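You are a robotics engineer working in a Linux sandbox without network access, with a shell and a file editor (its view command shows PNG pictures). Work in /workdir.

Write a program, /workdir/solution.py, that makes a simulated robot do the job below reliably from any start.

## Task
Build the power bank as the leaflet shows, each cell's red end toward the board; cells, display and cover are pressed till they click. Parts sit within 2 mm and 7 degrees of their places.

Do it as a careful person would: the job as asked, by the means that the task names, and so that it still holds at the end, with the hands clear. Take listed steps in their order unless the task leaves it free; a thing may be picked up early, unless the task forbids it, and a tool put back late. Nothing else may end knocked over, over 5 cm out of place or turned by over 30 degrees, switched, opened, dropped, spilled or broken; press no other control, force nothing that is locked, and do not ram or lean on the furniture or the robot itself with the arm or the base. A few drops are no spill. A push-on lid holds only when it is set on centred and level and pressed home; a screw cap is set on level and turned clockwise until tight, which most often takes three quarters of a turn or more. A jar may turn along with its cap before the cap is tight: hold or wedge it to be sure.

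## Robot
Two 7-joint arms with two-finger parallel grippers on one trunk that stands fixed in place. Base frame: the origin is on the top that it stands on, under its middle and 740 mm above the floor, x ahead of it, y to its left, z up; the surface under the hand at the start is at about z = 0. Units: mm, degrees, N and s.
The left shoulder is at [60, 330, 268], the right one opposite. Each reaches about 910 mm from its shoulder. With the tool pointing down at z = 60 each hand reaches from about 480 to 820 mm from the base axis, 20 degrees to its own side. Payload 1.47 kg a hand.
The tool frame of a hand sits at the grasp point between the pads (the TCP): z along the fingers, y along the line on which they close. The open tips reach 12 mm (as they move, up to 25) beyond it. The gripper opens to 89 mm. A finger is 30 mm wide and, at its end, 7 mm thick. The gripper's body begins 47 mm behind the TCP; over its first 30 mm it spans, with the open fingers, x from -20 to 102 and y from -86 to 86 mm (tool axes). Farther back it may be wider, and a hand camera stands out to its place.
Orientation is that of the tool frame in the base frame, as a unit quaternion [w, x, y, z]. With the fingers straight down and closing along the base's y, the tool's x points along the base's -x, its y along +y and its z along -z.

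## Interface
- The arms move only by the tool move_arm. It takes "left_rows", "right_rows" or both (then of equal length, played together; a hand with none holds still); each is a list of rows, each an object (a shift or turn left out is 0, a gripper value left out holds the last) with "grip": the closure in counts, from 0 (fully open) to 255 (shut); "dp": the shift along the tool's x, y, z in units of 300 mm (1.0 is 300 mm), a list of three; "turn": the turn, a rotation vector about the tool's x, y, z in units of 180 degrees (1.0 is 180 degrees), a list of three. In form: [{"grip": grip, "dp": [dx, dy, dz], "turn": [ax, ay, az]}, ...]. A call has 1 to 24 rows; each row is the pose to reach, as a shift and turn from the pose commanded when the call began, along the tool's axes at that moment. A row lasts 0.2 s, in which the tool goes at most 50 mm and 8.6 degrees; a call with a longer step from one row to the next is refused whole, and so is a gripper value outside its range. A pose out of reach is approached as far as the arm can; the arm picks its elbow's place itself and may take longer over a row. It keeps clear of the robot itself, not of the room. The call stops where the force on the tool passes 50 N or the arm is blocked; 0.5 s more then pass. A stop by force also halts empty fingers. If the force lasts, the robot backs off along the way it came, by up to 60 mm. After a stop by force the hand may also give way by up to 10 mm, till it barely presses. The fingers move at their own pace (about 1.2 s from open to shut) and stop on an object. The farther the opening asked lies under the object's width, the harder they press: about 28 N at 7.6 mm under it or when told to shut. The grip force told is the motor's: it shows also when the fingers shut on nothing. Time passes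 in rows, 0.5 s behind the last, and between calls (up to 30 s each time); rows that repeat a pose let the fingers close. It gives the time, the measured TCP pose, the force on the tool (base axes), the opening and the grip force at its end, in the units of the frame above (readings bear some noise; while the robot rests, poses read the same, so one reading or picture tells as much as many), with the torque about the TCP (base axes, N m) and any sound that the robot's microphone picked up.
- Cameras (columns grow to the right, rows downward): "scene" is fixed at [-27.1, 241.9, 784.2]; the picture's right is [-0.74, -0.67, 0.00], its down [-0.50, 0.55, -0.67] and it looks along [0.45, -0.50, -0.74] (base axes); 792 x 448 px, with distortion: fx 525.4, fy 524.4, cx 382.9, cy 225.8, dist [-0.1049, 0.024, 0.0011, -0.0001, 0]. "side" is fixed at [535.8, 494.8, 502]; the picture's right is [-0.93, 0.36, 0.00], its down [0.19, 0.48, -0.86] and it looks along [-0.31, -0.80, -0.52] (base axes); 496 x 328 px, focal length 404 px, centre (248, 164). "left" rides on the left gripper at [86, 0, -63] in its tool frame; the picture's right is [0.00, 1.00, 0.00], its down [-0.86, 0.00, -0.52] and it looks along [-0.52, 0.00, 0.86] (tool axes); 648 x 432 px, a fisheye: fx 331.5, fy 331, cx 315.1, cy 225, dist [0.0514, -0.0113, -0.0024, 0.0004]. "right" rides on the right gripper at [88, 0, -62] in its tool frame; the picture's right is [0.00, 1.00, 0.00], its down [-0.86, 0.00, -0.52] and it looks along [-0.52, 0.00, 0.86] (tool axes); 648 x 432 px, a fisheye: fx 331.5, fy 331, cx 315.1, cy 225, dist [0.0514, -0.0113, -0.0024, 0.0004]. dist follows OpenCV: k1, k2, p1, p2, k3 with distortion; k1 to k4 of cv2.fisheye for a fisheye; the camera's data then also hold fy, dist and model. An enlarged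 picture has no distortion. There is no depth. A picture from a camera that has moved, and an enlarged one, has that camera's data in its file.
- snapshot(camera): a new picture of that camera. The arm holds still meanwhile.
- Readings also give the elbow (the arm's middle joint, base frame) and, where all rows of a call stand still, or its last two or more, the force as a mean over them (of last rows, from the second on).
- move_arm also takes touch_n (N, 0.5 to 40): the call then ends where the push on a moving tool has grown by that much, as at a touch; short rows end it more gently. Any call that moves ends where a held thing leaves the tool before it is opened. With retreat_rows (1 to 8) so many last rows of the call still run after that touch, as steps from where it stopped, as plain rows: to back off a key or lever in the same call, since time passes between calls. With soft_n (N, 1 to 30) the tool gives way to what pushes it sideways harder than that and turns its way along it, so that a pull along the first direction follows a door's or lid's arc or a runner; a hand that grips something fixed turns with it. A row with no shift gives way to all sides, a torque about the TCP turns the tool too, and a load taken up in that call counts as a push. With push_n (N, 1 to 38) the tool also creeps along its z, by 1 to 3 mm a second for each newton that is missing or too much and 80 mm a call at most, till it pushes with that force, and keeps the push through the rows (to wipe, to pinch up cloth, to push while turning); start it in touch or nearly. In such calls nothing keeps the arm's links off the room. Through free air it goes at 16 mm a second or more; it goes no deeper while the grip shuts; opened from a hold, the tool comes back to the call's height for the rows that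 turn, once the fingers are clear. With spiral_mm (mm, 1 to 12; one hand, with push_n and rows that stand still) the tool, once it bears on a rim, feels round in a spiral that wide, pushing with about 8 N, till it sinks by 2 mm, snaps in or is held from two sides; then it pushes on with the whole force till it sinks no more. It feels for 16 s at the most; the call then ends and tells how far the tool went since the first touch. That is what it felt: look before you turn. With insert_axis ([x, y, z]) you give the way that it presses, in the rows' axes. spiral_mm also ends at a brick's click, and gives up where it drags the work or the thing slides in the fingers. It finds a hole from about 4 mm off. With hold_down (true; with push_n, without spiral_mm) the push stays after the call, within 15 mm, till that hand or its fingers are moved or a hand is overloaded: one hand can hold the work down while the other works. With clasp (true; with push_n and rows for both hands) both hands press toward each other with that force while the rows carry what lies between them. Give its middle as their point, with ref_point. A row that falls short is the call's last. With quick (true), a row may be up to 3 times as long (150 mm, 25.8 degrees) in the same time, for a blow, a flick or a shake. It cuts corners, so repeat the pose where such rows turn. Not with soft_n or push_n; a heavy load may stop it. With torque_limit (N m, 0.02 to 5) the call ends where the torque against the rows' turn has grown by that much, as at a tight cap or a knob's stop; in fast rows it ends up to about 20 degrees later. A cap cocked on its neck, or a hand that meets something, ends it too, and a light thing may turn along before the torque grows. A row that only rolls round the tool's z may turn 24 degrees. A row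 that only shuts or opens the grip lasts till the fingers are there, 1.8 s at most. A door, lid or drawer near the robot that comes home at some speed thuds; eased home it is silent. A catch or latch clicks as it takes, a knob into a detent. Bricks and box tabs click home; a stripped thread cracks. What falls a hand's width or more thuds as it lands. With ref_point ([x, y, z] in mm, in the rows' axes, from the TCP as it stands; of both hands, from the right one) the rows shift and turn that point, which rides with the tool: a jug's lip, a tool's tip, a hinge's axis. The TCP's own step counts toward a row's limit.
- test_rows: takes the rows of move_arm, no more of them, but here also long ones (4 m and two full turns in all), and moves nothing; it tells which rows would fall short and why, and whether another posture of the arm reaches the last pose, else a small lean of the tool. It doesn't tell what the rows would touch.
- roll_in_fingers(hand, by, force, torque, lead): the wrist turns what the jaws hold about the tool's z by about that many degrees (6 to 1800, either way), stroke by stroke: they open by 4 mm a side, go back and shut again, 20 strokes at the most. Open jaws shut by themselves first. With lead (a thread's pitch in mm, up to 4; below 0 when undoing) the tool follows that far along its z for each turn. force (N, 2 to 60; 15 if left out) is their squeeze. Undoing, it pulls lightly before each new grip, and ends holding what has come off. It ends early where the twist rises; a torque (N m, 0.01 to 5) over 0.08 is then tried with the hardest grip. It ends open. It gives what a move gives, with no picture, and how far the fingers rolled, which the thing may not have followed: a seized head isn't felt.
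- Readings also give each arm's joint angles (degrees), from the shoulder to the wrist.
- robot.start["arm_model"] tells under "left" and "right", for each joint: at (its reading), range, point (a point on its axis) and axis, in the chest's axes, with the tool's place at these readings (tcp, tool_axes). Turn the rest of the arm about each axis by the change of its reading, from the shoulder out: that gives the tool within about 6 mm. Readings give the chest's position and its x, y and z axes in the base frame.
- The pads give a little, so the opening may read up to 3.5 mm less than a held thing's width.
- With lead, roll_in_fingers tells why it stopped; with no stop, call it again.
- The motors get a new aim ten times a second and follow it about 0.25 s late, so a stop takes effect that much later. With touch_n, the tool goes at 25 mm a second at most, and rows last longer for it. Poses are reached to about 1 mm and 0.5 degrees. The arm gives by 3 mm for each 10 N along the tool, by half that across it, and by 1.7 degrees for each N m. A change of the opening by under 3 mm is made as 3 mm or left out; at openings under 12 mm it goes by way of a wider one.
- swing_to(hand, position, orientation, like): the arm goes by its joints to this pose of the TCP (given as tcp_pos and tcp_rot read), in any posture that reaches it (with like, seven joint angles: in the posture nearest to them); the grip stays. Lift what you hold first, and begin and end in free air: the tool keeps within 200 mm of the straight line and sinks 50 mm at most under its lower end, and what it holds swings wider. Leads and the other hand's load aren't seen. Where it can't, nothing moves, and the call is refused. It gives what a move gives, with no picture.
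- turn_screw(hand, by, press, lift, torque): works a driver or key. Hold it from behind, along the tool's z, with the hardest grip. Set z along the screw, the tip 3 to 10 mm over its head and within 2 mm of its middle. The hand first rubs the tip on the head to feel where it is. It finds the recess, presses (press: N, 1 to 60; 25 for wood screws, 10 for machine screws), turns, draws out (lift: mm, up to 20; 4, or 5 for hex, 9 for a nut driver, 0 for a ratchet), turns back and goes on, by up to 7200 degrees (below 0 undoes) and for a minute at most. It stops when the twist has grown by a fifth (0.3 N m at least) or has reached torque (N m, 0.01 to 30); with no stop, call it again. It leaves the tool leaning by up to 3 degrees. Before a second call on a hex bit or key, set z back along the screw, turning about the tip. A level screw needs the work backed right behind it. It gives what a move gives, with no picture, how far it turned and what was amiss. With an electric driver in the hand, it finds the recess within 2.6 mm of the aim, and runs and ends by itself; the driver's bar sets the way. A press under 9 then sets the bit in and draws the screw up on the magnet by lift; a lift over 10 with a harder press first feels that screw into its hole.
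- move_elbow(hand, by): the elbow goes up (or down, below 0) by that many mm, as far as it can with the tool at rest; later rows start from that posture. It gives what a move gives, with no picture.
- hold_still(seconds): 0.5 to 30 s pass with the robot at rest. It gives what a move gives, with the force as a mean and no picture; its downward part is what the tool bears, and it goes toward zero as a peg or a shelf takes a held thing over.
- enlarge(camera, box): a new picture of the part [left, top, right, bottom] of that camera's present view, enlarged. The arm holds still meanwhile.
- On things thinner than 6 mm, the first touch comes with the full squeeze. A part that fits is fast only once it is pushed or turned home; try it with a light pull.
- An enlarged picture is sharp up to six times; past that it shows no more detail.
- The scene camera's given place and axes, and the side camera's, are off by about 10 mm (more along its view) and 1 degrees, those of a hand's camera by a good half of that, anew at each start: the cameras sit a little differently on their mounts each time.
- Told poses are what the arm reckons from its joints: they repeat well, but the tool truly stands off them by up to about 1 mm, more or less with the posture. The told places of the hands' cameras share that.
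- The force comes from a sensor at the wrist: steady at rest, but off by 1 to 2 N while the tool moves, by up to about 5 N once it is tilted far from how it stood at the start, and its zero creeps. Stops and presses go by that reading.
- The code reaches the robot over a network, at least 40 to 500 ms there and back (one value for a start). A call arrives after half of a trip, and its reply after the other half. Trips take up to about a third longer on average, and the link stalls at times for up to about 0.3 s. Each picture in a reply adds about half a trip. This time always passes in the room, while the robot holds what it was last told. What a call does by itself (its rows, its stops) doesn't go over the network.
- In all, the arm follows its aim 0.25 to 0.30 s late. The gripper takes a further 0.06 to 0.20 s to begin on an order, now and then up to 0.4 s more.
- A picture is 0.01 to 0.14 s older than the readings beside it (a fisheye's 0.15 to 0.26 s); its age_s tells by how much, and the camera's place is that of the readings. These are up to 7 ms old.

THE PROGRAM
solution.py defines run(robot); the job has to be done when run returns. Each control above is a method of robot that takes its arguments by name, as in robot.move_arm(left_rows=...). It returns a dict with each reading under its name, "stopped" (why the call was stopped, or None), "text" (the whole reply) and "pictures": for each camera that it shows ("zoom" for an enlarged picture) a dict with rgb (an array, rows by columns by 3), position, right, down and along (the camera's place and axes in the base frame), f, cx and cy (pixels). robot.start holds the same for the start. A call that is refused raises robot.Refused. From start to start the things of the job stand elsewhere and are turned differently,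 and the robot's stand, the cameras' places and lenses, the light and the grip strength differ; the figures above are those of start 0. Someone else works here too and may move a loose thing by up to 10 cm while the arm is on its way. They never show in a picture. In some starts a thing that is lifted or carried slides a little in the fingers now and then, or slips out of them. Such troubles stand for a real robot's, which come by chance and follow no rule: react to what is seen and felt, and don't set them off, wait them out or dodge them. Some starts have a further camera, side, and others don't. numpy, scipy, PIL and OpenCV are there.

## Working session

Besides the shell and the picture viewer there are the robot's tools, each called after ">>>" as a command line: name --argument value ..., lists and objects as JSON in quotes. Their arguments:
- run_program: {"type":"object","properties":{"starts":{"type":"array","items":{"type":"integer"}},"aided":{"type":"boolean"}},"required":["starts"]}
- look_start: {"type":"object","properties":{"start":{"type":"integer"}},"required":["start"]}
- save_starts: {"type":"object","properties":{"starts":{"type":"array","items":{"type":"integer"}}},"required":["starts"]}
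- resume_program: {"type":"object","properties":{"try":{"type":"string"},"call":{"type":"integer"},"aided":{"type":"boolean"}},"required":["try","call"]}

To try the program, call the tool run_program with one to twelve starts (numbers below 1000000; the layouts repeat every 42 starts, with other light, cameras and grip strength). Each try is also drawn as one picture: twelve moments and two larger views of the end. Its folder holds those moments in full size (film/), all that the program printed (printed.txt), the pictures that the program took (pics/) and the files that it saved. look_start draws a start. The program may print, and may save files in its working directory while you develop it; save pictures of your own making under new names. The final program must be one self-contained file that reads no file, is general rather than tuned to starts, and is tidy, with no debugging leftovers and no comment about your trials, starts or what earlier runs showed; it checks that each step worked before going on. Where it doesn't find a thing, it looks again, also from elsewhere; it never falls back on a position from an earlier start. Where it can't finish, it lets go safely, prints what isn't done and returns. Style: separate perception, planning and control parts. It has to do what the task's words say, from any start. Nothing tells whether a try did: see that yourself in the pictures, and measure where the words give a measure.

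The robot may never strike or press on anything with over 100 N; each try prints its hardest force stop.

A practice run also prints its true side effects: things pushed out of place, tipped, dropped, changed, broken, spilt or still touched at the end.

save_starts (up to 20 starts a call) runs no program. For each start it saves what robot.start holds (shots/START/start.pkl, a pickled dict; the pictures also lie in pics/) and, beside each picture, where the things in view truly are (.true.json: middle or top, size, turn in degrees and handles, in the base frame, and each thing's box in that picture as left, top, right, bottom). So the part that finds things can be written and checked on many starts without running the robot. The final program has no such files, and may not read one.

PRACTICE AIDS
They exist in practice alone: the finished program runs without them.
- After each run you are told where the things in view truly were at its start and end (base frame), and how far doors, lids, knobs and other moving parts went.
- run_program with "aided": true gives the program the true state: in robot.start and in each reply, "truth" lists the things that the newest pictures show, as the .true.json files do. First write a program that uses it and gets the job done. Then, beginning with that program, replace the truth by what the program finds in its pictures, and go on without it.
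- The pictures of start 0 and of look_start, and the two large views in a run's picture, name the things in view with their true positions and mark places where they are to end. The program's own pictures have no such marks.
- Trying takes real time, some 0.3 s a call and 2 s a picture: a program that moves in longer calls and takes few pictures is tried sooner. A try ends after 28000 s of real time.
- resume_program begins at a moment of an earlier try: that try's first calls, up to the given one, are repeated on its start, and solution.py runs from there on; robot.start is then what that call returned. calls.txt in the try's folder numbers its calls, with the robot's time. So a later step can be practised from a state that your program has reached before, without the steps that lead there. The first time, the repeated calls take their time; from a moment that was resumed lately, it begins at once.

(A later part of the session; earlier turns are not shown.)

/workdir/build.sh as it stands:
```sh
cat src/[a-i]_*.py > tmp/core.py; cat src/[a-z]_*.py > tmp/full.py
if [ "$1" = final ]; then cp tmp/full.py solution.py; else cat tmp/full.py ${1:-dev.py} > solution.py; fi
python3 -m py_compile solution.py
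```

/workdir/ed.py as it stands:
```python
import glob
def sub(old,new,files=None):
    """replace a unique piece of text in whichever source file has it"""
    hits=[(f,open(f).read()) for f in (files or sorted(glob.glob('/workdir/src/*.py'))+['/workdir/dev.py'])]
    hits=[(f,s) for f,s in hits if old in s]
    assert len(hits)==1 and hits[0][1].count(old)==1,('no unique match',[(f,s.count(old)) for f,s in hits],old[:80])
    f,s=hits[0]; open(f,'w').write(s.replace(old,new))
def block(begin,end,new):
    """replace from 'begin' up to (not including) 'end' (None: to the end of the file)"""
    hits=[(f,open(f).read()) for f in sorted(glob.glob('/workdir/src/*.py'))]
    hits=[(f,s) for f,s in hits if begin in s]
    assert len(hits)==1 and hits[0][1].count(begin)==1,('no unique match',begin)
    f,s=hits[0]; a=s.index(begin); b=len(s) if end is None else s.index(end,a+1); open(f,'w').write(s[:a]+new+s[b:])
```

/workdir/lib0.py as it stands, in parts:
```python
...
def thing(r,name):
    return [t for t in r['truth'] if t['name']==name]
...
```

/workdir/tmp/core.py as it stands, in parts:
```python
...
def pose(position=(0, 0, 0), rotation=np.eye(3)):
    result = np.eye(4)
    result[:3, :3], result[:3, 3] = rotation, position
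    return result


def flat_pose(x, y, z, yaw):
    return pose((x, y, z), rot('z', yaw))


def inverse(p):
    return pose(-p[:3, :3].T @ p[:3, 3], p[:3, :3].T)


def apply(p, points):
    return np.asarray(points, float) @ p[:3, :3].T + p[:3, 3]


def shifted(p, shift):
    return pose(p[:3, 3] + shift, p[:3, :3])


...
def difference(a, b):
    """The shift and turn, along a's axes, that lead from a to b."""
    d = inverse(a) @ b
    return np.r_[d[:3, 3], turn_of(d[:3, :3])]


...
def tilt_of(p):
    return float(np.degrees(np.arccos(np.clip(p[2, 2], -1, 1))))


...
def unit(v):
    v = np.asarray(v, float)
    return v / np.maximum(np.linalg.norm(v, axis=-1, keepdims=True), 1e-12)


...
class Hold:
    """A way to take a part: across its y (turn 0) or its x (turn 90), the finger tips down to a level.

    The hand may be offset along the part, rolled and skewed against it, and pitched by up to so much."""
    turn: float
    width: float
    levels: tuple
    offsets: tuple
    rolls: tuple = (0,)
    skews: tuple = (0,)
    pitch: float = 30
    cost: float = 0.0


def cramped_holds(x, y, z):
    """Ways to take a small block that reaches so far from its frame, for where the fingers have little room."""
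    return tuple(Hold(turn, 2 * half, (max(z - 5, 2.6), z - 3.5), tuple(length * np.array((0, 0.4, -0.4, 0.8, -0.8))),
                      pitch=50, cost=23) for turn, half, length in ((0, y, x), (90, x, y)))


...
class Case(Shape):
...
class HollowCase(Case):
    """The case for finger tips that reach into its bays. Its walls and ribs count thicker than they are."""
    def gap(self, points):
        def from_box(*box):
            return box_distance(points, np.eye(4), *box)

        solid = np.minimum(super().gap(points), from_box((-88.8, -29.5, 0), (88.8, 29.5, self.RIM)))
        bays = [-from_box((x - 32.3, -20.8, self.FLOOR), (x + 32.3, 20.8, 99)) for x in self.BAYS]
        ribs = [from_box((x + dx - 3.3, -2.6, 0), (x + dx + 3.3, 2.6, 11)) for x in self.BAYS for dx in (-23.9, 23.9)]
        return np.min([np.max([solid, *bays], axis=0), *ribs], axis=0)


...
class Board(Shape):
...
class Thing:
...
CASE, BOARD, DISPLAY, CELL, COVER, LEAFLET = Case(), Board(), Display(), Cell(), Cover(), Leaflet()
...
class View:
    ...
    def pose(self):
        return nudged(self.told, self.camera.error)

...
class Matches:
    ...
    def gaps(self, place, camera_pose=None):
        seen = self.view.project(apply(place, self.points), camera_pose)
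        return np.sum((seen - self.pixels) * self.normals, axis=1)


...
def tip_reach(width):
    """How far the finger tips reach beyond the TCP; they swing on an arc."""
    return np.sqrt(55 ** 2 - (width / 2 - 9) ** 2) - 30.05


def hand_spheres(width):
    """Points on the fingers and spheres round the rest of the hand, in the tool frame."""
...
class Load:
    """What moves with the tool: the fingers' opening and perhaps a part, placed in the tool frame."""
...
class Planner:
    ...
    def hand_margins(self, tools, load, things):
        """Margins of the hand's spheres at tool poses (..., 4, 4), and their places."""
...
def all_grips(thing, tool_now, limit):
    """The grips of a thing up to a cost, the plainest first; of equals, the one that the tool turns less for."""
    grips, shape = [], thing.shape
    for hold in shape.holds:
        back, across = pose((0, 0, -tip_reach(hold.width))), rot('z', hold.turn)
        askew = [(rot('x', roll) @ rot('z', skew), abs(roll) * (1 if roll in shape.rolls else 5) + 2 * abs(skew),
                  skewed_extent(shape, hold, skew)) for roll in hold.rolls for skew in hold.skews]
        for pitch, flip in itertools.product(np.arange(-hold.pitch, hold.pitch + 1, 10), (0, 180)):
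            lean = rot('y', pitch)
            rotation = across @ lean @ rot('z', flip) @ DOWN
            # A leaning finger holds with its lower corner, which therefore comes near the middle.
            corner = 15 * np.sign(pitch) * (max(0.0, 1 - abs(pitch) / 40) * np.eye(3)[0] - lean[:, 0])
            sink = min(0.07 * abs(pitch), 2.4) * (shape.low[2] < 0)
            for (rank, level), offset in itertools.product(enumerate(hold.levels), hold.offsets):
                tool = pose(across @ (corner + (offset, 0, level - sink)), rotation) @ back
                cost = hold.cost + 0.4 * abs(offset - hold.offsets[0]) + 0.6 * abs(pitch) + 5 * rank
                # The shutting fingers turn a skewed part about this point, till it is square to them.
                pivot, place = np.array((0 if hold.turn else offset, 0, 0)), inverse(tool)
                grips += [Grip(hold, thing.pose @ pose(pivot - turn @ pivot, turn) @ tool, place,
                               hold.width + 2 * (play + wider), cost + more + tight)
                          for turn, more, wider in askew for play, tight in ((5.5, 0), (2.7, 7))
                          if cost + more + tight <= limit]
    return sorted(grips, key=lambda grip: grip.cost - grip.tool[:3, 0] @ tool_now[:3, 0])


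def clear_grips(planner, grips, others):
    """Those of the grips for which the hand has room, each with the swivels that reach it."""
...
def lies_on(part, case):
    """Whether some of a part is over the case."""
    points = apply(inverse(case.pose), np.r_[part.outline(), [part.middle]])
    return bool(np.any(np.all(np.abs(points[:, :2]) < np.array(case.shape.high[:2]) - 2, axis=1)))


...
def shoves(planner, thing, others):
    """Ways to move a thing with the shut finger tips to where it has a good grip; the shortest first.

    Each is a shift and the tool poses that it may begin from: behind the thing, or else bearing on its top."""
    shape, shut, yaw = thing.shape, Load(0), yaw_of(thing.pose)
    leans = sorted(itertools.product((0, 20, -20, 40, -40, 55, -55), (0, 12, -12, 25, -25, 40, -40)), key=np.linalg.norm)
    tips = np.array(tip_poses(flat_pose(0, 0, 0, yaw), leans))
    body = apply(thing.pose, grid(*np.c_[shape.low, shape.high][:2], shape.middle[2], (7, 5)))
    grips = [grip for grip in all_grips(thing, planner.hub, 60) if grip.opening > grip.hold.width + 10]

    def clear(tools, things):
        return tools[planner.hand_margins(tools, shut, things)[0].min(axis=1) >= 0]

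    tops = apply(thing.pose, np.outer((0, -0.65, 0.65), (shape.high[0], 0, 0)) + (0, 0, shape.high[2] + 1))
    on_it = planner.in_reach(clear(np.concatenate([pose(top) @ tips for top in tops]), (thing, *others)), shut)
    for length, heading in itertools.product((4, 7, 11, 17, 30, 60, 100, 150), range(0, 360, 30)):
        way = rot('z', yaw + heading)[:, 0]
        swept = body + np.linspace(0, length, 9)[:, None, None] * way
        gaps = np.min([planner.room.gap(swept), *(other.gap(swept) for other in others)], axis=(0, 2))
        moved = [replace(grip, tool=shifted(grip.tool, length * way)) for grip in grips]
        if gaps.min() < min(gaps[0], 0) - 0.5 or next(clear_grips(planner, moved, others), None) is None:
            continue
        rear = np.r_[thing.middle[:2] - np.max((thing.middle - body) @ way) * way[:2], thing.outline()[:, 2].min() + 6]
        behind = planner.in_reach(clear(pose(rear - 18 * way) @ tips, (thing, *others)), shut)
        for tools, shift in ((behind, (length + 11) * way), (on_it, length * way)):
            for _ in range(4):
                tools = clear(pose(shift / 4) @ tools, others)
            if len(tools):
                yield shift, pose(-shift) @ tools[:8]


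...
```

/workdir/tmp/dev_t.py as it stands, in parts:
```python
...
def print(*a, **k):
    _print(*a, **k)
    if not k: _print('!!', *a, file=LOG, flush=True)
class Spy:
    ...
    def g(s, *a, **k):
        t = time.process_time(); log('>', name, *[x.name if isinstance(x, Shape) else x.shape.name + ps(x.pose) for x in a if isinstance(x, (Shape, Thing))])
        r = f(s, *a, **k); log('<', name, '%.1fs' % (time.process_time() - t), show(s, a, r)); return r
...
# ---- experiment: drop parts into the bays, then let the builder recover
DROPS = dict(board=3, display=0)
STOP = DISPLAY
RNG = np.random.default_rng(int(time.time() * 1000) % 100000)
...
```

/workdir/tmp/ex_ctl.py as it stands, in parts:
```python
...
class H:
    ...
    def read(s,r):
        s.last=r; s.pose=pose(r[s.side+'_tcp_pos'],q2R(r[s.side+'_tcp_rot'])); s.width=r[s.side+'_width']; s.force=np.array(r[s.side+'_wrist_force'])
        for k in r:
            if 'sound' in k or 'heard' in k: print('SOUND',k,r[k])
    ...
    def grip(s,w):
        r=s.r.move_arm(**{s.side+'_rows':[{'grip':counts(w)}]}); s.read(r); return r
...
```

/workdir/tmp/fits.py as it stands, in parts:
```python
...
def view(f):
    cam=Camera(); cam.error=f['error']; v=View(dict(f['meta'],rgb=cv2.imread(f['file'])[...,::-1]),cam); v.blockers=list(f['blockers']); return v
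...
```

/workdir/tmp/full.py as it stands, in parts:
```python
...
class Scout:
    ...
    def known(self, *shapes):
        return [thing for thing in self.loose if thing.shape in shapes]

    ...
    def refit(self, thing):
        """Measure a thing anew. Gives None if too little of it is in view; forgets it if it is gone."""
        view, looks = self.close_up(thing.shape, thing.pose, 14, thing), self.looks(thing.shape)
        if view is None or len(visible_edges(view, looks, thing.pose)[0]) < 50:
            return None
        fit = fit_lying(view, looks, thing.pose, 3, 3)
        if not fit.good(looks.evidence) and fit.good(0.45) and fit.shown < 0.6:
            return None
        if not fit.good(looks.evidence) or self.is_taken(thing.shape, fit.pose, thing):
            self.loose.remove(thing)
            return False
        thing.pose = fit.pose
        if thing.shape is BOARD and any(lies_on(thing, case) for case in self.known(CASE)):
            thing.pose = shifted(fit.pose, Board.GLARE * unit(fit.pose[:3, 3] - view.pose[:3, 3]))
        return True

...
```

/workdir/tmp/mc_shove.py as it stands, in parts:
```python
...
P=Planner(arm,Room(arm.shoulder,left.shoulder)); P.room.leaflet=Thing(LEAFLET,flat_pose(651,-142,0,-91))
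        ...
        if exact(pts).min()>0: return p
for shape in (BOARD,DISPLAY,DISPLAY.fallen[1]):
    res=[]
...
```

```bash
cd /workdir && cat > tmp/e68.py <<'E'
from ed import *
sub("grips = [grip for grip in all_grips(thing, planner.hub, 60) if grip.opening > grip.hold.width + 10]","grips = all_grips(thing, planner.hub, 65)")
sub("""        moved = [replace(grip, tool=shifted(grip.tool, length * way)) for grip in grips]
        if gaps.min() < min(gaps[0], 0) - 0.5 or next(clear_grips(planner, moved, others), None) is None:
            continue
""","""        moved = clear_grips(planner, [replace(grip, tool=shifted(grip.tool, length * way)) for grip in grips], others)
        if gaps.min() < min(gaps[0], 0) - 1 or len(list(itertools.islice(moved, 6))) < 6:
            continue
""")
sub("to where it has a good grip; the shortest first.","to where it has several grips; the shortest first.")
E
PYTHONPATH=. python3 tmp/e68.py; sh build.sh; sed -i 's/for shape in (BOARD,DISPLAY,DISPLAY.fallen\[1\])/for shape in (BOARD,)/' tmp/mc_shove.py; OMP_NUM_THREADS=1 timeout 570 python3 tmp/mc_shove.py 50
cat > tmp/mc_cross.py <<'E'
exec(open('tmp/mc_shove.py').read().split('for shape in')[0])
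case=Thing(HollowCase(),flat_pose(340,-138,3.2,-90))
for yaw in (90,80,75):
  for y in (0,2,4,6,8):
    line=''
    for x in (-2,0,2):
        t=Thing(BOARD,case.pose@flat_pose(-20.8+x,y,2,yaw)); G=[g for g,_ in clear_grips(P,all_grips(t,P.hub,np.inf),(case,))]
        line+='  %2d %s'%(len(G),G and '(%.0f %.0f)'%(G[0].cost,G[0].opening))
    print(yaw,y,line)
E
OMP_NUM_THREADS=1 python3 tmp/mc_cross.py
```

```text
   [ 1.4 -4.4] 104 0
   [-1.   2.1] -74 0
   [2.5 4. ] -105 0
   [-0.7 -0.3] -81 0
   [-0.4 -1. ] 77 0
   [1.2 2.9] 76 0
   [-2.2  1.6] -79 0
   [-1.4  4.2] -78 0
Board [29 13  8]
90 0    0 []  38 (7 41)   0 []
90 2    0 []  30 (38 41)   0 []
90 4    0 []  32 (9 41)   0 []
90 6    0 []  32 (27 41)   0 []
90 8    0 []  34 (7 41)   0 []
80 0    3 (63 41)   0 []   2 (63 41)
80 2    3 (63 41)   2 (63 41)   0 []
80 4    3 (63 41)   2 (63 41)   0 []
80 6    2 (55 41)   2 (61 41)   0 []
80 8    0 []   2 (61 41)   0 []
75 0    0 []   0 []   0 []
75 2    3 (63 41)   0 []   0 []
75 4    0 []   0 []   0 []
75 6    0 []   0 []   0 []
75 8    0 []   2 (61 41)   0 []
```

```bash
cd /workdir && cat > tmp/mc_cross2.py <<'E'
exec(open('tmp/mc_shove.py').read().split('for shape in')[0])
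case=Thing(HollowCase(),flat_pose(340,-138,3.2,-90))
for bay,yaw,x,y in ((-20.8,90,1,2),(50,85,0,3)):
    t=Thing(BOARD,case.pose@flat_pose(bay+x,y,2,yaw)); G=[g for g in all_grips(t,P.hub,np.inf) if g.hold.turn==0 and g.hold.cost>0]
    R=[P.hand_margins(g.tool,Load(g.opening),(case,)) for g in G]
    for i in np.argsort([-m.min() for m,_ in R])[:24:2]:
        m,p=R[i]; k=m.argmin(); g=G[i]
        print('%.1f'%m[k],'cost %.0f'%g.cost,'tilt %.0f'%(180-tilt_of(g.tool)),hand_spheres(g.opening)[k,:3]-(0,0,tip_reach(g.opening)),apply(inverse(case.pose),p[k])-(bay,0,0))
    print()
E
OMP_NUM_THREADS=1 python3 tmp/mc_cross2.py
```

```text
-0.2 cost 52 tilt 30 [ 15.  -30.7  -5.5] [ 31.7 -14.8   9.8]
-0.2 cost 52 tilt 30 [-15.  -30.7  -5.5] [31.7 18.8  9.8]
-0.2 cost 52 tilt 30 [-15.   30.7  -5.5] [ 31.7 -14.8   9.8]
-0.2 cost 38 tilt 10 [-15.  -30.7  -5.5] [31.7 19.3 10.5]
-0.2 cost 50 tilt 30 [15.  30.7 -5.5] [31.7 13.8  9.8]
-0.2 cost 50 tilt 30 [-15.  -30.7  -5.5] [31.7 13.8  9.8]
-0.2 cost 57 tilt 30 [ 15.  -30.7  -5.5] [31.7  5.2 10.7]
-0.2 cost 49 tilt 20 [-15.   30.7  -5.5] [ 31.7 -12.6  11.2]
-0.2 cost 44 tilt 20 [-15.   30.7  -5.5] [ 31.7 -12.6  10.3]
-0.2 cost 45 tilt 10 [15.  30.7 -5.5] [31.7  4.3 11.4]
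-0.2 cost 55 tilt 30 [-15.  -30.7  -5.5] [31.7 13.8 10.7]
-0.2 cost 57 tilt 30 [-15.   30.7  -5.5] [ 31.7 -14.8  10.7]

0.6 cost 57 tilt 30 [-15.   30.7  -5.5] [30.9  3.6 10.7]
0.6 cost 52 tilt 30 [ 15.  -30.7  -5.5] [30.9  3.6  9.8]
0.1 cost 63 tilt 40 [ -7.5 -20.7   0. ] [-19.3  20.2  10.7]
-0.0 cost 55 tilt 30 [ 7.5 27.7  0. ] [27.8  3.1  9.7]
-0.0 cost 57 tilt 30 [-15.  -30.7  -5.5] [32.  17.  10.7]
-0.1 cost 50 tilt 30 [-15.  -30.7  -5.5] [31.6 12.   9.8]
-0.3 cost 63 tilt 40 [-15.  -30.7  -5.5] [31.8 14.1 10.1]
-0.4 cost 58 tilt 40 [-15.   33.7 -11. ] [-32.1  23.3  13.4]
-0.6 cost 49 tilt 20 [ 0.  20.7  0. ] [20.5 -0.2 11.1]
-0.6 cost 51 tilt 20 [ 15.  -20.7  -5.5] [20.7  1.6 11.2]
-0.7 cost 38 tilt 10 [  0.  -20.7   0. ] [20.5 -0.4  7.7]
-0.7 cost 43 tilt 10 [ 0.  20.7  0. ] [20.5 -0.4  8.6]
```

```bash
cd /workdir && cat > tmp/e69.py <<'E'
from ed import *
sub("""    pitch: float = 30
    cost: float = 0.0
""","""    pitch: float = 30
    cost: float = 0.0
    plays: tuple = ((5.5, 0), (2.7, 7))    # how far the open fingers may pass from the part, each with its cost
""")
sub("""                      pitch=50, cost=23) for turn, half, length in ((0, y, x), (90, x, y)))""",
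"""                      pitch=50, cost=23, plays=(*Hold.plays, (1.4, 20)))
                 for turn, half, length in ((0, y, x), (90, x, y)))""")
sub("for turn, more, wider in askew for play, tight in ((5.5, 0), (2.7, 7))","for turn, more, wider in askew for play, tight in hold.plays")
sub("from_box((x + dx - 3.3, -2.6, 0), (x + dx + 3.3, 2.6, 11))","from_box((x + dx - 3.3, -3, 0), (x + dx + 3.3, 3, 11))")
sub("""        if thing.shape is BOARD and any(lies_on(thing, case) for case in self.known(CASE)):
            thing.pose = shifted(fit.pose, Board.GLARE * unit(fit.pose[:3, 3] - view.pose[:3, 3]))
""","""        for case in self.known(CASE):
            if thing.shape is BOARD and lies_on(thing, case):
                glare = np.clip(difference(case.pose, fit.pose)[2] - Case.FLOOR, 0, Board.GLARE)
                thing.pose = shifted(fit.pose, glare * unit(fit.pose[:3, 3] - view.pose[:3, 3]))
""")
sub("grips = all_grips(thing, planner.hub, 65)","grips = all_grips(thing, planner.hub, 70)")
sub("(4, 7, 11, 17, 30, 60, 100, 150)","(2.5, 5, 8, 12, 18, 30, 60, 100, 150)")
E
PYTHONPATH=. python3 tmp/e69.py; sh build.sh; sed -i 's/for shape in (BOARD,)/for shape in (BOARD,BOARD.fallen[0],DISPLAY)/' tmp/mc_shove.py; OMP_NUM_THREADS=1 timeout 570 python3 tmp/mc_shove.py 50
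```

```text
   [ 1.4 -4.4] 104 0
   [-1.   2.1] -74 0
   [2.5 4. ] -105 0
   [-0.4 -1. ] 77 0
   [ 1.3 -0.8] -72 0
   [1.2 2.9] 76 0
   [-2.2  1.6] -79 0
   [-1.4  4.2] -78 3
Board [37  5  8]
   [1.5 0.5] -105 0
   [-2.8  5.5] 101 0
   [-1.7 -4.1] -104 0
   [-1.6 -0.6] -104 0
   [-0.  -5.3] 77 2
   [ 1.7 -0.9] -79 2
   [-0.9 -1. ] -72 0
BoardUpsideDown [39  4  7]
Display [44  6  0]
```

```bash
cd /workdir && sed -i 's/DROPS = dict(board=3, display=0)/DROPS = dict(board=2, display=3)/; s/STOP = DISPLAY/STOP = CELL/' tmp/dev_b.py && cat dev.py tmp/dev_b.py > tmp/dev_t.py; sh build.sh tmp/dev_t.py
```

```text
(no output)
```

>>> run_program --starts '[57,62,50,56]' --aided true

```text
start 57: the program ran to its end; ended at 514 s after 451 calls; force stops 0; side effects: none; picture: runs/045_start57/film.png
truly, at the start (base frame, mm): power bank case middle [362.0, -138.0, 10.0], turned -90.0 degrees; charger board middle [399.0, 60.0, 14.0], turned -100.0 degrees; purple cell middle [214.0, -235.0, 9.0], turned -178.0 degrees; purple cell middle [486.0, -281.0, 12.0], turned -173.0 degrees; purple cell middle [475.0, -74.0, 12.0], turned -119.0 degrees; purple cell middle [393.0, -440.0, 9.0], turned -123.0 degrees; charge display middle [471.0, 47.0, 14.0], turned -100.0 degrees; power bank cover middle [289.0, -108.0, 8.0], turned -97.0 degrees; cell mat middle [399.0, -323.0, 4.0], turned -90.0 degrees; power bank leaflet middle [652.0, -169.0, 133.0], turned -90.0 degrees; black work mat middle [404.0, -138.0, 2.0], turned -90.0 degrees; small parts mat middle [432.0, 54.0, 5.0], turned -100.0 degrees; scrap tray middle [399.0, 213.0, 11.0], turned -90.0 degrees
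truly, at the end (base frame, mm): power bank case middle [363.0, -137.0, 10.0], turned -90.0 degrees; charger board middle [363.0, -65.0, 14.0], turned -90.0 degrees; purple cell middle [214.0, -235.0, 9.0], turned -178.0 degrees; purple cell middle [486.0, -281.0, 12.0], turned -173.0 degrees; purple cell middle [475.0, -74.0, 12.0], turned -119.0 degrees; purple cell middle [393.0, -440.0, 9.0], turned -123.0 degrees; charge display middle [363.0, -70.0, 19.0], turned -91.0 degrees; power bank cover middle [289.0, -108.0, 8.0], turned -97.0 degrees; black work mat middle [404.0, -138.0, 2.0], turned -90.0 degrees; small parts mat middle [432.0, 54.0, 5.0], turned -100.0 degrees; scrap tray middle [399.0, 213.0, 11.0], turned -90.0 degrees; cell mat middle [399.0, -323.0, 4.0], turned -90.0 degrees; power bank leaflet middle [652.0, -169.0, 133.0], turned -90.0 degrees; phone cover middle [369.0, 398.0, 29.0], turned -90.0 degrees; blue battery middle [429.0, 590.0, 14.0], turned -90.0 degrees; green parts mat middle [389.0, 590.0, 5.0], turned -90.0 degrees
board: the board slipped out of the fingers
board: the board slipped out of the fingers
display: the display slipped out of the fingers
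display: the fingers met something on the way to the display
display: the display slipped out of the fingers
Not built in: cell, cell, cell, cell, cover
calls 451 pictures 232 cpu 122

start 62: the program ran to its end; ended at 431 s after 284 calls; force stops 0; side effects: none; picture: runs/045_start62/film.png
truly, at the start (base frame, mm): power bank case middle [297.0, -104.0, 9.0], turned 176.0 degrees; charger board middle [274.0, 34.0, 14.0], turned -85.0 degrees; purple cell middle [286.0, -339.0, 11.0], turned 29.0 degrees; purple cell middle [210.0, -275.0, 9.0], turned 157.0 degrees; purple cell middle [318.0, -200.0, 12.0], turned -73.0 degrees; purple cell middle [501.0, -204.0, 9.0], turned 91.0 degrees; charge display middle [348.0, 40.0, 14.0], turned -85.0 degrees; power bank cover middle [448.0, -142.0, 10.0], turned -95.0 degrees; power bank leaflet middle [638.0, -121.0, 133.0], turned -89.0 degrees; cell mat middle [395.0, -320.0, 4.0], turned -92.0 degrees; black work mat middle [398.0, -137.0, 2.0], turned -95.0 degrees; small parts mat middle [308.0, 37.0, 5.0], turned -85.0 degrees; scrap tray middle [399.0, 213.0, 11.0], turned -90.0 degrees
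truly, at the end (base frame, mm): power bank case middle [297.0, -106.0, 10.0], turned 171.0 degrees; charger board middle [368.0, -117.0, 14.0], turned 171.0 degrees; purple cell middle [286.0, -339.0, 11.0], turned 29.0 degrees; purple cell middle [210.0, -275.0, 9.0], turned 157.0 degrees; purple cell middle [318.0, -200.0, 12.0], turned -73.0 degrees; purple cell middle [501.0, -204.0, 9.0], turned 91.0 degrees; charge display middle [363.0, -116.0, 19.0], turned 170.0 degrees; power bank cover middle [448.0, -142.0, 10.0], turned -95.0 degrees; small parts mat middle [308.0, 37.0, 5.0], turned -85.0 degrees; black work mat middle [398.0, -137.0, 2.0], turned -95.0 degrees; power bank leaflet middle [638.0, -121.0, 133.0], turned -89.0 degrees; scrap tray middle [399.0, 213.0, 11.0], turned -90.0 degrees; cell mat middle [395.0, -320.0, 4.0], turned -92.0 degrees; phone cover middle [369.0, 398.0, 29.0], turned -90.0 degrees; blue battery middle [429.0, 590.0, 14.0], turned -90.0 degrees; green parts mat middle [389.0, 590.0, 5.0], turned -90.0 degrees
board: the board slipped out of the fingers
board: the board slipped out of the fingers
display: the display slipped out of the fingers
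display: the display slipped out of the fingers
Not built in: cell, cell, cell, cell, cover
calls 284 pictures 92 cpu 54

start 50: the program ran to its end; ended at 623 s after 421 calls; force stops 0; side effects: none; picture: runs/045_start50/film.png
truly, at the start (base frame, mm): power bank case middle [277.0, -181.0, 8.0], turned 62.0 degrees; charger board middle [407.0, 68.0, 14.0], turned -87.0 degrees; purple cell middle [378.0, -416.0, 9.0], turned -160.0 degrees; purple cell middle [532.0, -221.0, 9.0], turned 93.0 degrees; purple cell middle [237.0, -341.0, 9.0], turned -102.0 degrees; purple cell middle [413.0, -155.0, 12.0], turned 60.0 degrees; charge display middle [481.0, 71.0, 14.0], turned -87.0 degrees; power bank cover middle [411.0, -43.0, 9.0], turned 3.0 degrees; black work mat middle [404.0, -138.0, 2.0], turned -90.0 degrees; small parts mat middle [441.0, 69.0, 5.0], turned -87.0 degrees; power bank leaflet middle [647.0, -174.0, 133.0], turned -92.0 degrees; cell mat middle [399.0, -323.0, 4.0], turned -90.0 degrees; scrap tray middle [399.0, 213.0, 11.0], turned -90.0 degrees
truly, at the end (base frame, mm): power bank case middle [278.0, -180.0, 9.0], turned 61.0 degrees; charger board middle [244.0, -243.0, 11.0], turned 61.0 degrees; purple cell middle [378.0, -416.0, 9.0], turned -160.0 degrees; purple cell middle [532.0, -221.0, 9.0], turned 93.0 degrees; purple cell middle [237.0, -341.0, 9.0], turned -102.0 degrees; purple cell middle [413.0, -155.0, 12.0], turned 60.0 degrees; charge display middle [246.0, -239.0, 16.0], turned 62.0 degrees; power bank cover middle [411.0, -43.0, 9.0], turned 3.0 degrees; black work mat middle [404.0, -138.0, 2.0], turned -90.0 degrees; small parts mat middle [441.0, 69.0, 5.0], turned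 -87.0 degrees; scrap tray middle [399.0, 213.0, 11.0], turned -90.0 degrees; cell mat middle [399.0, -323.0, 4.0], turned -90.0 degrees; power bank leaflet middle [647.0, -174.0, 133.0], turned -92.0 degrees; phone cover middle [369.0, 398.0, 29.0], turned -90.0 degrees; blue battery middle [429.0, 590.0, 14.0], turned -90.0 degrees; green parts mat middle [389.0, 590.0, 5.0], turned -90.0 degrees
board: the board slipped out of the fingers
board: the board slipped out of the fingers
display: the display slipped out of the fingers
display: the fingers shut at 3 mm, not on the display
display: the fingers shut at 15 mm, not on the display
display: the display slipped out of the fingers
display: the display slipped out of the fingers
display: the fingers shut at 16 mm, not on the display
Not built in: cell, cell, cell, cell, cover
calls 421 pictures 135 cpu 107

start 56: the program ran to its end; ended at 738 s after 548 calls; force stops 0; side effects: none; picture: runs/045_start56/film.png
truly, at the start (base frame, mm): power bank case middle [220.0, -90.0, 7.0], turned 67.0 degrees; charger board middle [400.0, 90.0, 14.0], turned -103.0 degrees; purple cell middle [392.0, -336.0, 12.0], turned -95.0 degrees; purple cell middle [308.0, -421.0, 9.0], turned 18.0 degrees; purple cell middle [184.0, -316.0, 9.0], turned 147.0 degrees; purple cell middle [306.0, -317.0, 12.0], turned 0.0 degrees; charge display middle [472.0, 73.0, 14.0], turned -103.0 degrees; power bank cover middle [482.0, -128.0, 10.0], turned -94.0 degrees; cell mat middle [390.0, -316.0, 4.0], turned -96.0 degrees; power bank leaflet middle [636.0, -176.0, 133.0], turned -92.0 degrees; black work mat middle [401.0, -125.0, 2.0], turned -93.0 degrees; small parts mat middle [433.0, 82.0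, 5.0], turned -103.0 degrees; scrap tray middle [399.0, 213.0, 11.0], turned -90.0 degrees
truly, at the end (base frame, mm): power bank case middle [217.0, -88.0, 7.0], turned 69.0 degrees; charger board middle [191.0, -155.0, 11.0], turned 69.0 degrees; purple cell middle [392.0, -336.0, 12.0], turned -95.0 degrees; purple cell middle [308.0, -421.0, 9.0], turned 18.0 degrees; purple cell middle [184.0, -316.0, 9.0], turned 147.0 degrees; purple cell middle [306.0, -317.0, 12.0], turned 0.0 degrees; charge display middle [193.0, -151.0, 16.0], turned 69.0 degrees; power bank cover middle [482.0, -128.0, 10.0], turned -94.0 degrees; black work mat middle [401.0, -125.0, 2.0], turned -93.0 degrees; small parts mat middle [433.0, 82.0, 5.0], turned -103.0 degrees; scrap tray middle [399.0, 213.0, 11.0], turned -90.0 degrees; cell mat middle [390.0, -316.0, 4.0], turned -96.0 degrees; power bank leaflet middle [636.0, -176.0, 133.0], turned -92.0 degrees; phone cover middle [369.0, 398.0, 29.0], turned -90.0 degrees; blue battery middle [429.0, 590.0, 14.0], turned -90.0 degrees; green parts mat middle [389.0, 590.0, 5.0], turned -90.0 degrees
board: the board slipped out of the fingers
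board: the board slipped out of the fingers
display: the display slipped out of the fingers
display: the display is not seen where it was
display: the fingers shut at 15 mm, not on the display
display: the display slipped out of the fingers
display: the display slipped out of the fingers
Not built in: cell, cell, cell, cell, cover
calls 548 pictures 260 cpu 146
```

```bash
cd /workdir && sh build.sh && cp -r src tmp/src_e69
```

```text
(no output)
```

>>> run_program --starts '[65,66,67,68,69,70,71,72]'

```text
start 65: the program ran to its end; ended at 345 s after 268 calls; force stops 0; side effects: none; picture: runs/046_start65/film.png
truly, at the start (base frame, mm): power bank case middle [362.0, -138.0, 10.0], turned -90.0 degrees; charger board middle [288.0, 98.0, 14.0], turned -106.0 degrees; purple cell middle [182.0, -104.0, 9.0], turned -38.0 degrees; purple cell middle [255.0, -258.0, 9.0], turned 15.0 degrees; purple cell middle [264.0, -171.0, 9.0], turned -94.0 degrees; purple cell middle [436.0, -391.0, 11.0], turned -151.0 degrees; charge display middle [359.0, 78.0, 14.0], turned -106.0 degrees; power bank cover middle [454.0, -138.0, 10.0], turned -90.0 degrees; small parts mat middle [321.0, 88.0, 5.0], turned -106.0 degrees; power bank leaflet middle [631.0, -91.0, 133.0], turned -93.0 degrees; scrap tray middle [399.0, 213.0, 11.0], turned -90.0 degrees; black work mat middle [404.0, -138.0, 2.0], turned -90.0 degrees; cell mat middle [384.0, -332.0, 4.0], turned -97.0 degrees; phone cover middle [369.0, 398.0, 29.0], turned -90.0 degrees; orange phone leaflet middle [633.0, 398.0, 133.0], turned -90.0 degrees
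truly, at the end (base frame, mm): power bank case middle [363.0, -139.0, 9.0], turned -90.0 degrees; charger board middle [364.0, -67.0, 14.0], turned -90.0 degrees; purple cell middle [352.0, -188.0, 14.0], turned -90.0 degrees; purple cell middle [375.0, -118.0, 14.0], turned -90.0 degrees; purple cell middle [353.0, -117.0, 14.0], turned -90.0 degrees; purple cell middle [374.0, -189.0, 14.0], turned -91.0 degrees; charge display middle [364.0, -72.0, 19.0], turned -90.0 degrees; power bank cover middle [363.0, -139.0, 20.0], turned -90.0 degrees; black work mat middle [404.0, -138.0, 2.0], turned -90.0 degrees; small parts mat middle [321.0, 88.0, 5.0], turned -106.0 degrees; power bank leaflet middle [631.0, -91.0, 133.0], turned -93.0 degrees; scrap tray middle [399.0, 213.0, 11.0], turned -90.0 degrees; cell mat middle [384.0, -332.0, 4.0], turned -97.0 degrees; phone cover middle [369.0, 398.0, 29.0], turned -90.0 degrees; blue battery middle [429.0, 590.0, 14.0], turned -90.0 degrees; green parts mat middle [389.0, 590.0, 5.0], turned -90.0 degrees
cell: the cell is not seen where it was
The power bank is built.
calls 268 pictures 74 cpu 32

start 66: the program ran to its end; ended at 416 s after 280 calls; force stops 0; side effects: none; picture: runs/046_start66/film.png
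truly, at the start (base frame, mm): power bank case middle [314.0, -132.0, 10.0], turned -87.0 degrees; charger board middle [250.0, 62.0, 14.0], turned -85.0 degrees; purple cell middle [189.0, -62.0, 9.0], turned 128.0 degrees; purple cell middle [186.0, -306.0, 9.0], turned 41.0 degrees; purple cell middle [395.0, -412.0, 9.0], turned -92.0 degrees; purple cell middle [277.0, -280.0, 12.0], turned 174.0 degrees; charge display middle [324.0, 69.0, 14.0], turned -85.0 degrees; power bank cover middle [408.0, -108.0, 10.0], turned -87.0 degrees; cell mat middle [349.0, -323.0, 4.0], turned -90.0 degrees; power bank leaflet middle [599.0, -150.0, 133.0], turned -92.0 degrees; black work mat middle [356.0, -130.0, 2.0], turned -87.0 degrees; small parts mat middle [284.0, 65.0, 5.0], turned -85.0 degrees; scrap tray middle [349.0, 213.0, 11.0], turned -90.0 degrees
truly, at the end (base frame, mm): power bank case middle [316.0, -129.0, 9.0], turned -87.0 degrees; charger board middle [312.0, -58.0, 14.0], turned -87.0 degrees; purple cell middle [304.0, -109.0, 14.0], turned -87.0 degrees; purple cell middle [307.0, -180.0, 14.0], turned -87.0 degrees; purple cell middle [329.0, -179.0, 14.0], turned -87.0 degrees; purple cell middle [326.0, -108.0, 14.0], turned -87.0 degrees; charge display middle [312.0, -63.0, 19.0], turned -87.0 degrees; power bank cover middle [316.0, -129.0, 20.0], turned -87.0 degrees; black work mat middle [356.0, -129.0, 2.0], turned -87.0 degrees; small parts mat middle [284.0, 65.0, 5.0], turned -85.0 degrees; power bank leaflet middle [599.0, -150.0, 133.0], turned -92.0 degrees; scrap tray middle [349.0, 213.0, 11.0], turned -90.0 degrees; cell mat middle [349.0, -323.0, 4.0], turned -90.0 degrees; phone cover middle [319.0, 398.0, 29.0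], turned -90.0 degrees; orange phone leaflet middle [583.0, 398.0, 133.0], turned -90.0 degrees; blue battery middle [379.0, 590.0, 14.0], turned -90.0 degrees
cell: the cell slipped out of the fingers
The power bank is built.
calls 280 pictures 79 cpu 32

start 67: the program ran to its end; ended at 499 s after 281 calls; force stops 0; side effects: none; picture: runs/046_start67/film.png
truly, at the start (base frame, mm): power bank case middle [277.0, -71.0, 9.0], turned 156.0 degrees; charger board middle [383.0, 77.0, 14.0], turned -82.0 degrees; purple cell middle [443.0, -436.0, 9.0], turned 15.0 degrees; purple cell middle [255.0, -421.0, 9.0], turned -107.0 degrees; purple cell middle [221.0, -184.0, 9.0], turned 74.0 degrees; purple cell middle [149.0, -179.0, 9.0], turned 93.0 degrees; charge display middle [457.0, 87.0, 14.0], turned -82.0 degrees; power bank cover middle [473.0, -112.0, 10.0], turned -73.0 degrees; power bank leaflet middle [643.0, -128.0, 133.0], turned -91.0 degrees; small parts mat middle [417.0, 81.0, 5.0], turned -82.0 degrees; cell mat middle [399.0, -323.0, 4.0], turned -90.0 degrees; black work mat middle [404.0, -138.0, 2.0], turned -90.0 degrees; scrap tray middle [399.0, 213.0, 11.0], turned -90.0 degrees; orange phone leaflet middle [633.0, 398.0, 133.0], turned -90.0 degrees
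truly, at the end (base frame, mm): power bank case middle [279.0, -69.0, 9.0], turned 155.0 degrees; charger board middle [344.0, -99.0, 14.0], turned 155.0 degrees; purple cell middle [229.0, -58.0, 12.0], turned 155.0 degrees; purple cell middle [238.0, -38.0, 12.0], turned 156.0 degrees; purple cell middle [303.0, -68.0, 14.0], turned 156.0 degrees; purple cell middle [294.0, -88.0, 13.0], turned 155.0 degrees; charge display middle [340.0, -98.0, 20.0], turned 155.0 degrees; power bank cover middle [279.0, -69.0, 19.0], turned 156.0 degrees; black work mat middle [404.0, -138.0, 2.0], turned -90.0 degrees; small parts mat middle [417.0, 81.0, 5.0], turned -82.0 degrees; power bank leaflet middle [643.0, -128.0, 133.0], turned -91.0 degrees; scrap tray middle [399.0, 213.0, 11.0], turned -90.0 degrees; cell mat middle [399.0, -323.0, 4.0], turned -90.0 degrees; phone cover middle [369.0, 398.0, 29.0], turned -90.0 degrees; blue battery middle [429.0, 590.0, 14.0], turned -90.0 degrees; green parts mat middle [389.0, 590.0, 5.0], turned -90.0 degrees
The power bank is built.
calls 281 pictures 72 cpu 34

start 68: the program ran to its end; ended at 430 s after 306 calls; force stops 0; side effects: none; picture: runs/046_start68/film.png
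truly, at the start (base frame, mm): power bank case middle [362.0, -138.0, 10.0], turned -90.0 degrees; charger board middle [346.0, 60.0, 14.0], turned -108.0 degrees; purple cell middle [250.0, -175.0, 9.0], turned 122.0 degrees; purple cell middle [371.0, -484.0, 9.0], turned 13.0 degrees; purple cell middle [117.0, -165.0, 9.0], turned -3.0 degrees; purple cell middle [300.0, -256.0, 11.0], turned 59.0 degrees; charge display middle [417.0, 36.0, 14.0], turned -108.0 degrees; power bank cover middle [435.0, -119.0, 10.0], turned 93.0 degrees; power bank leaflet middle [646.0, -119.0, 133.0], turned -90.0 degrees; small parts mat middle [379.0, 49.0, 5.0], turned -108.0 degrees; cell mat middle [393.0, -372.0, 4.0], turned -108.0 degrees; black work mat middle [404.0, -138.0, 2.0], turned -90.0 degrees; scrap tray middle [399.0, 213.0, 11.0], turned -90.0 degrees
truly, at the end (base frame, mm): power bank case middle [364.0, -138.0, 9.0], turned -90.0 degrees; charger board middle [364.0, -67.0, 14.0], turned -90.0 degrees; purple cell middle [353.0, -117.0, 14.0], turned -90.0 degrees; purple cell middle [375.0, -188.0, 14.0], turned -91.0 degrees; purple cell middle [352.0, -188.0, 14.0], turned -90.0 degrees; purple cell middle [375.0, -117.0, 14.0], turned -91.0 degrees; charge display middle [364.0, -71.0, 19.0], turned -91.0 degrees; power bank cover middle [364.0, -138.0, 20.0], turned -90.0 degrees; small parts mat middle [379.0, 49.0, 5.0], turned -108.0 degrees; black work mat middle [404.0, -138.0, 2.0], turned -90.0 degrees; power bank leaflet middle [646.0, -119.0, 133.0], turned -90.0 degrees; scrap tray middle [399.0, 213.0, 11.0], turned -90.0 degrees; phone cover middle [369.0, 398.0, 29.0], turned -90.0 degrees; cell mat middle [393.0, -372.0,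 4.0], turned -108.0 degrees; blue battery middle [429.0, 590.0, 14.0], turned -90.0 degrees; green parts mat middle [389.0, 590.0, 5.0], turned -90.0 degrees
The power bank is built.
calls 306 pictures 74 cpu 38

start 69: the program ran to its end; ended at 524 s after 325 calls; force stops 0; side effects: none; picture: runs/046_start69/film.png
truly, at the start (base frame, mm): power bank case middle [346.0, -135.0, 10.0], turned -92.0 degrees; charger board middle [314.0, 51.0, 14.0], turned -66.0 degrees; purple cell middle [412.0, -368.0, 12.0], turned 91.0 degrees; purple cell middle [240.0, -275.0, 9.0], turned -90.0 degrees; purple cell middle [245.0, -85.0, 9.0], turned 56.0 degrees; purple cell middle [459.0, -396.0, 11.0], turned 77.0 degrees; charge display middle [382.0, 81.0, 14.0], turned -66.0 degrees; power bank cover middle [438.0, -139.0, 10.0], turned -92.0 degrees; cell mat middle [415.0, -341.0, 4.0], turned -88.0 degrees; small parts mat middle [346.0, 64.0, 5.0], turned -66.0 degrees; scrap tray middle [399.0, 213.0, 11.0], turned -90.0 degrees; power bank leaflet middle [645.0, -81.0, 133.0], turned -92.0 degrees; black work mat middle [388.0, -137.0, 2.0], turned -92.0 degrees
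truly, at the end (base frame, mm): power bank case middle [348.0, -134.0, 9.0], turned -93.0 degrees; charger board middle [351.0, -63.0, 14.0], turned -93.0 degrees; purple cell middle [334.0, -184.0, 14.0], turned -93.0 degrees; purple cell middle [360.0, -114.0, 14.0], turned -92.0 degrees; purple cell middle [338.0, -113.0, 14.0], turned -93.0 degrees; purple cell middle [357.0, -185.0, 14.0], turned -93.0 degrees; charge display middle [350.0, -67.0, 19.0], turned -93.0 degrees; power bank cover middle [348.0, -134.0, 20.0], turned -93.0 degrees; black work mat middle [388.0, -136.0, 2.0], turned -92.0 degrees; small parts mat middle [346.0, 64.0, 5.0], turned -66.0 degrees; power bank leaflet middle [645.0, -81.0, 133.0], turned -92.0 degrees; scrap tray middle [399.0, 213.0, 11.0], turned -90.0 degrees; cell mat middle [415.0, -341.0, 4.0], turned -88.0 degrees; phone cover middle [369.0, 398.0, 29.0], turned -90.0 degrees; blue battery middle [429.0, 590.0, 14.0], turned -90.0 degrees; green parts mat middle [389.0, 590.0, 5.0], turned -90.0 degrees
cell: the cell lies askew
The power bank is built.
calls 325 pictures 85 cpu 37

start 70: the program ran to its end; ended at 370 s after 283 calls; force stops 0; side effects: none; picture: runs/046_start70/film.png
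truly, at the start (base frame, mm): power bank case middle [336.0, -114.0, 10.0], turned -99.0 degrees; charger board middle [339.0, 86.0, 14.0], turned -115.0 degrees; purple cell middle [460.0, -443.0, 9.0], turned 162.0 degrees; purple cell middle [258.0, -101.0, 9.0], turned -96.0 degrees; purple cell middle [330.0, -428.0, 9.0], turned -43.0 degrees; purple cell middle [193.0, -190.0, 9.0], turned -81.0 degrees; charge display middle [406.0, 55.0, 14.0], turned -115.0 degrees; power bank cover middle [461.0, -121.0, 10.0], turned -69.0 degrees; power bank leaflet middle [636.0, -118.0, 133.0], turned -88.0 degrees; black work mat middle [404.0, -138.0, 2.0], turned -90.0 degrees; small parts mat middle [370.0, 72.0, 5.0], turned -115.0 degrees; cell mat middle [399.0, -323.0, 4.0], turned -90.0 degrees; scrap tray middle [399.0, 213.0, 11.0], turned -90.0 degrees
truly, at the end (base frame, mm): power bank case middle [340.0, -111.0, 9.0], turned -99.0 degrees; charger board middle [352.0, -41.0, 14.0], turned -99.0 degrees; purple cell middle [343.0, -162.0, 14.0], turned -100.0 degrees; purple cell middle [332.0, -89.0, 14.0], turned -99.0 degrees; purple cell middle [321.0, -159.0, 14.0], turned -99.0 degrees; purple cell middle [354.0, -92.0, 14.0], turned -100.0 degrees; charge display middle [351.0, -45.0, 19.0], turned -99.0 degrees; power bank cover middle [340.0, -111.0, 20.0], turned -100.0 degrees; black work mat middle [405.0, -137.0, 2.0], turned -90.0 degrees; small parts mat middle [370.0, 72.0, 5.0], turned -115.0 degrees; power bank leaflet middle [636.0, -118.0, 133.0], turned -88.0 degrees; scrap tray middle [399.0, 213.0, 11.0], turned -90.0 degrees; cell mat middle [399.0, -323.0, 4.0], turned -90.0 degrees; phone cover middle [369.0, 398.0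, 29.0], turned -90.0 degrees; blue battery middle [429.0, 590.0, 14.0], turned -90.0 degrees; green parts mat middle [389.0, 590.0, 5.0], turned -90.0 degrees
The power bank is built.
calls 283 pictures 69 cpu 34

start 71: the program ran to its end; ended at 588 s after 320 calls; force stops 0; side effects: none; picture: runs/046_start71/film.png
truly, at the start (base frame, mm): power bank case middle [203.0, -129.0, 7.0], turned -45.0 degrees; charger board middle [302.0, 72.0, 14.0], turned -109.0 degrees; purple cell middle [458.0, -267.0, 9.0], turned 174.0 degrees; purple cell middle [260.0, -319.0, 9.0], turned -18.0 degrees; purple cell middle [346.0, -428.0, 9.0], turned -46.0 degrees; purple cell middle [541.0, -402.0, 9.0], turned -134.0 degrees; charge display middle [372.0, 48.0, 14.0], turned -109.0 degrees; power bank cover middle [454.0, -138.0, 10.0], turned -90.0 degrees; cell mat middle [399.0, -323.0, 4.0], turned -90.0 degrees; black work mat middle [404.0, -138.0, 2.0], turned -90.0 degrees; small parts mat middle [334.0, 61.0, 5.0], turned -109.0 degrees; power bank leaflet middle [641.0, -107.0, 133.0], turned -87.0 degrees; scrap tray middle [399.0, 213.0, 11.0], turned -90.0 degrees
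truly, at the end (base frame, mm): power bank case middle [205.0, -121.0, 7.0], turned -45.0 degrees; charger board middle [155.0, -70.0, 11.0], turned -45.0 degrees; purple cell middle [199.0, -99.0, 11.0], turned -46.0 degrees; purple cell middle [183.0, -114.0, 11.0], turned -46.0 degrees; purple cell middle [233.0, -165.0, 11.0], turned -45.0 degrees; purple cell middle [248.0, -149.0, 11.0], turned -45.0 degrees; charge display middle [158.0, -74.0, 16.0], turned -44.0 degrees; power bank cover middle [205.0, -121.0, 17.0], turned -46.0 degrees; small parts mat middle [334.0, 61.0, 5.0], turned -109.0 degrees; black work mat middle [404.0, -138.0, 2.0], turned -90.0 degrees; power bank leaflet middle [641.0, -107.0, 133.0], turned -87.0 degrees; scrap tray middle [399.0, 213.0, 11.0], turned -90.0 degrees; cell mat middle [399.0, -323.0, 4.0], turned -90.0 degrees; phone cover middle [369.0, 398.0, 29.0], turned -90.0 degrees; blue battery middle [429.0, 590.0, 14.0], turned -90.0 degrees; green parts mat middle [389.0, 590.0, 5.0], turned -90.0 degrees
board: the board lies askew
The power bank is built.
calls 320 pictures 80 cpu 56

start 72: the program ran to its end; ended at 424 s after 273 calls; force stops 0; side effects: none; picture: runs/046_start72/film.png
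truly, at the start (base frame, mm): power bank case middle [294.0, -51.0, 9.0], turned -10.0 degrees; charger board middle [302.0, 82.0, 14.0], turned -84.0 degrees; purple cell middle [514.0, -303.0, 9.0], turned 92.0 degrees; purple cell middle [335.0, -139.0, 12.0], turned -34.0 degrees; purple cell middle [214.0, -153.0, 9.0], turned 160.0 degrees; purple cell middle [162.0, -300.0, 9.0], turned -169.0 degrees; charge display middle [375.0, 89.0, 14.0], turned -84.0 degrees; power bank cover middle [454.0, -138.0, 10.0], turned -90.0 degrees; scrap tray middle [399.0, 213.0, 11.0], turned -90.0 degrees; small parts mat middle [336.0, 85.0, 5.0], turned -84.0 degrees; cell mat middle [399.0, -323.0, 4.0], turned -90.0 degrees; power bank leaflet middle [644.0, -115.0, 133.0], turned -92.0 degrees; black work mat middle [404.0, -138.0, 2.0], turned -90.0 degrees; phone cover middle [369.0, 398.0, 29.0], turned -90.0 degrees; orange phone leaflet middle [633.0, 398.0, 133.0], turned -90.0 degrees
truly, at the end (base frame, mm): power bank case middle [295.0, -50.0, 9.0], turned -9.0 degrees; charger board middle [225.0, -38.0, 11.0], turned -9.0 degrees; purple cell middle [342.0, -69.0, 15.0], turned -9.0 degrees; purple cell middle [272.0, -57.0, 13.0], turned -10.0 degrees; purple cell middle [276.0, -35.0, 13.0], turned -9.0 degrees; purple cell middle [346.0, -47.0, 15.0], turned -8.0 degrees; charge display middle [229.0, -39.0, 16.0], turned -10.0 degrees; power bank cover middle [295.0, -50.0, 19.0], turned -9.0 degrees; black work mat middle [404.0, -138.0, 2.0], turned -90.0 degrees; small parts mat middle [336.0, 85.0, 5.0], turned -84.0 degrees; power bank leaflet middle [644.0, -115.0, 133.0], turned -92.0 degrees; scrap tray middle [399.0, 213.0, 11.0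], turned -90.0 degrees; cell mat middle [398.0, -323.0, 4.0], turned -90.0 degrees; phone cover middle [369.0, 398.0, 29.0], turned -90.0 degrees; blue battery middle [429.0, 590.0, 14.0], turned -90.0 degrees; green parts mat middle [389.0, 590.0, 5.0], turned -90.0 degrees
The power bank is built.
calls 273 pictures 70 cpu 28
```

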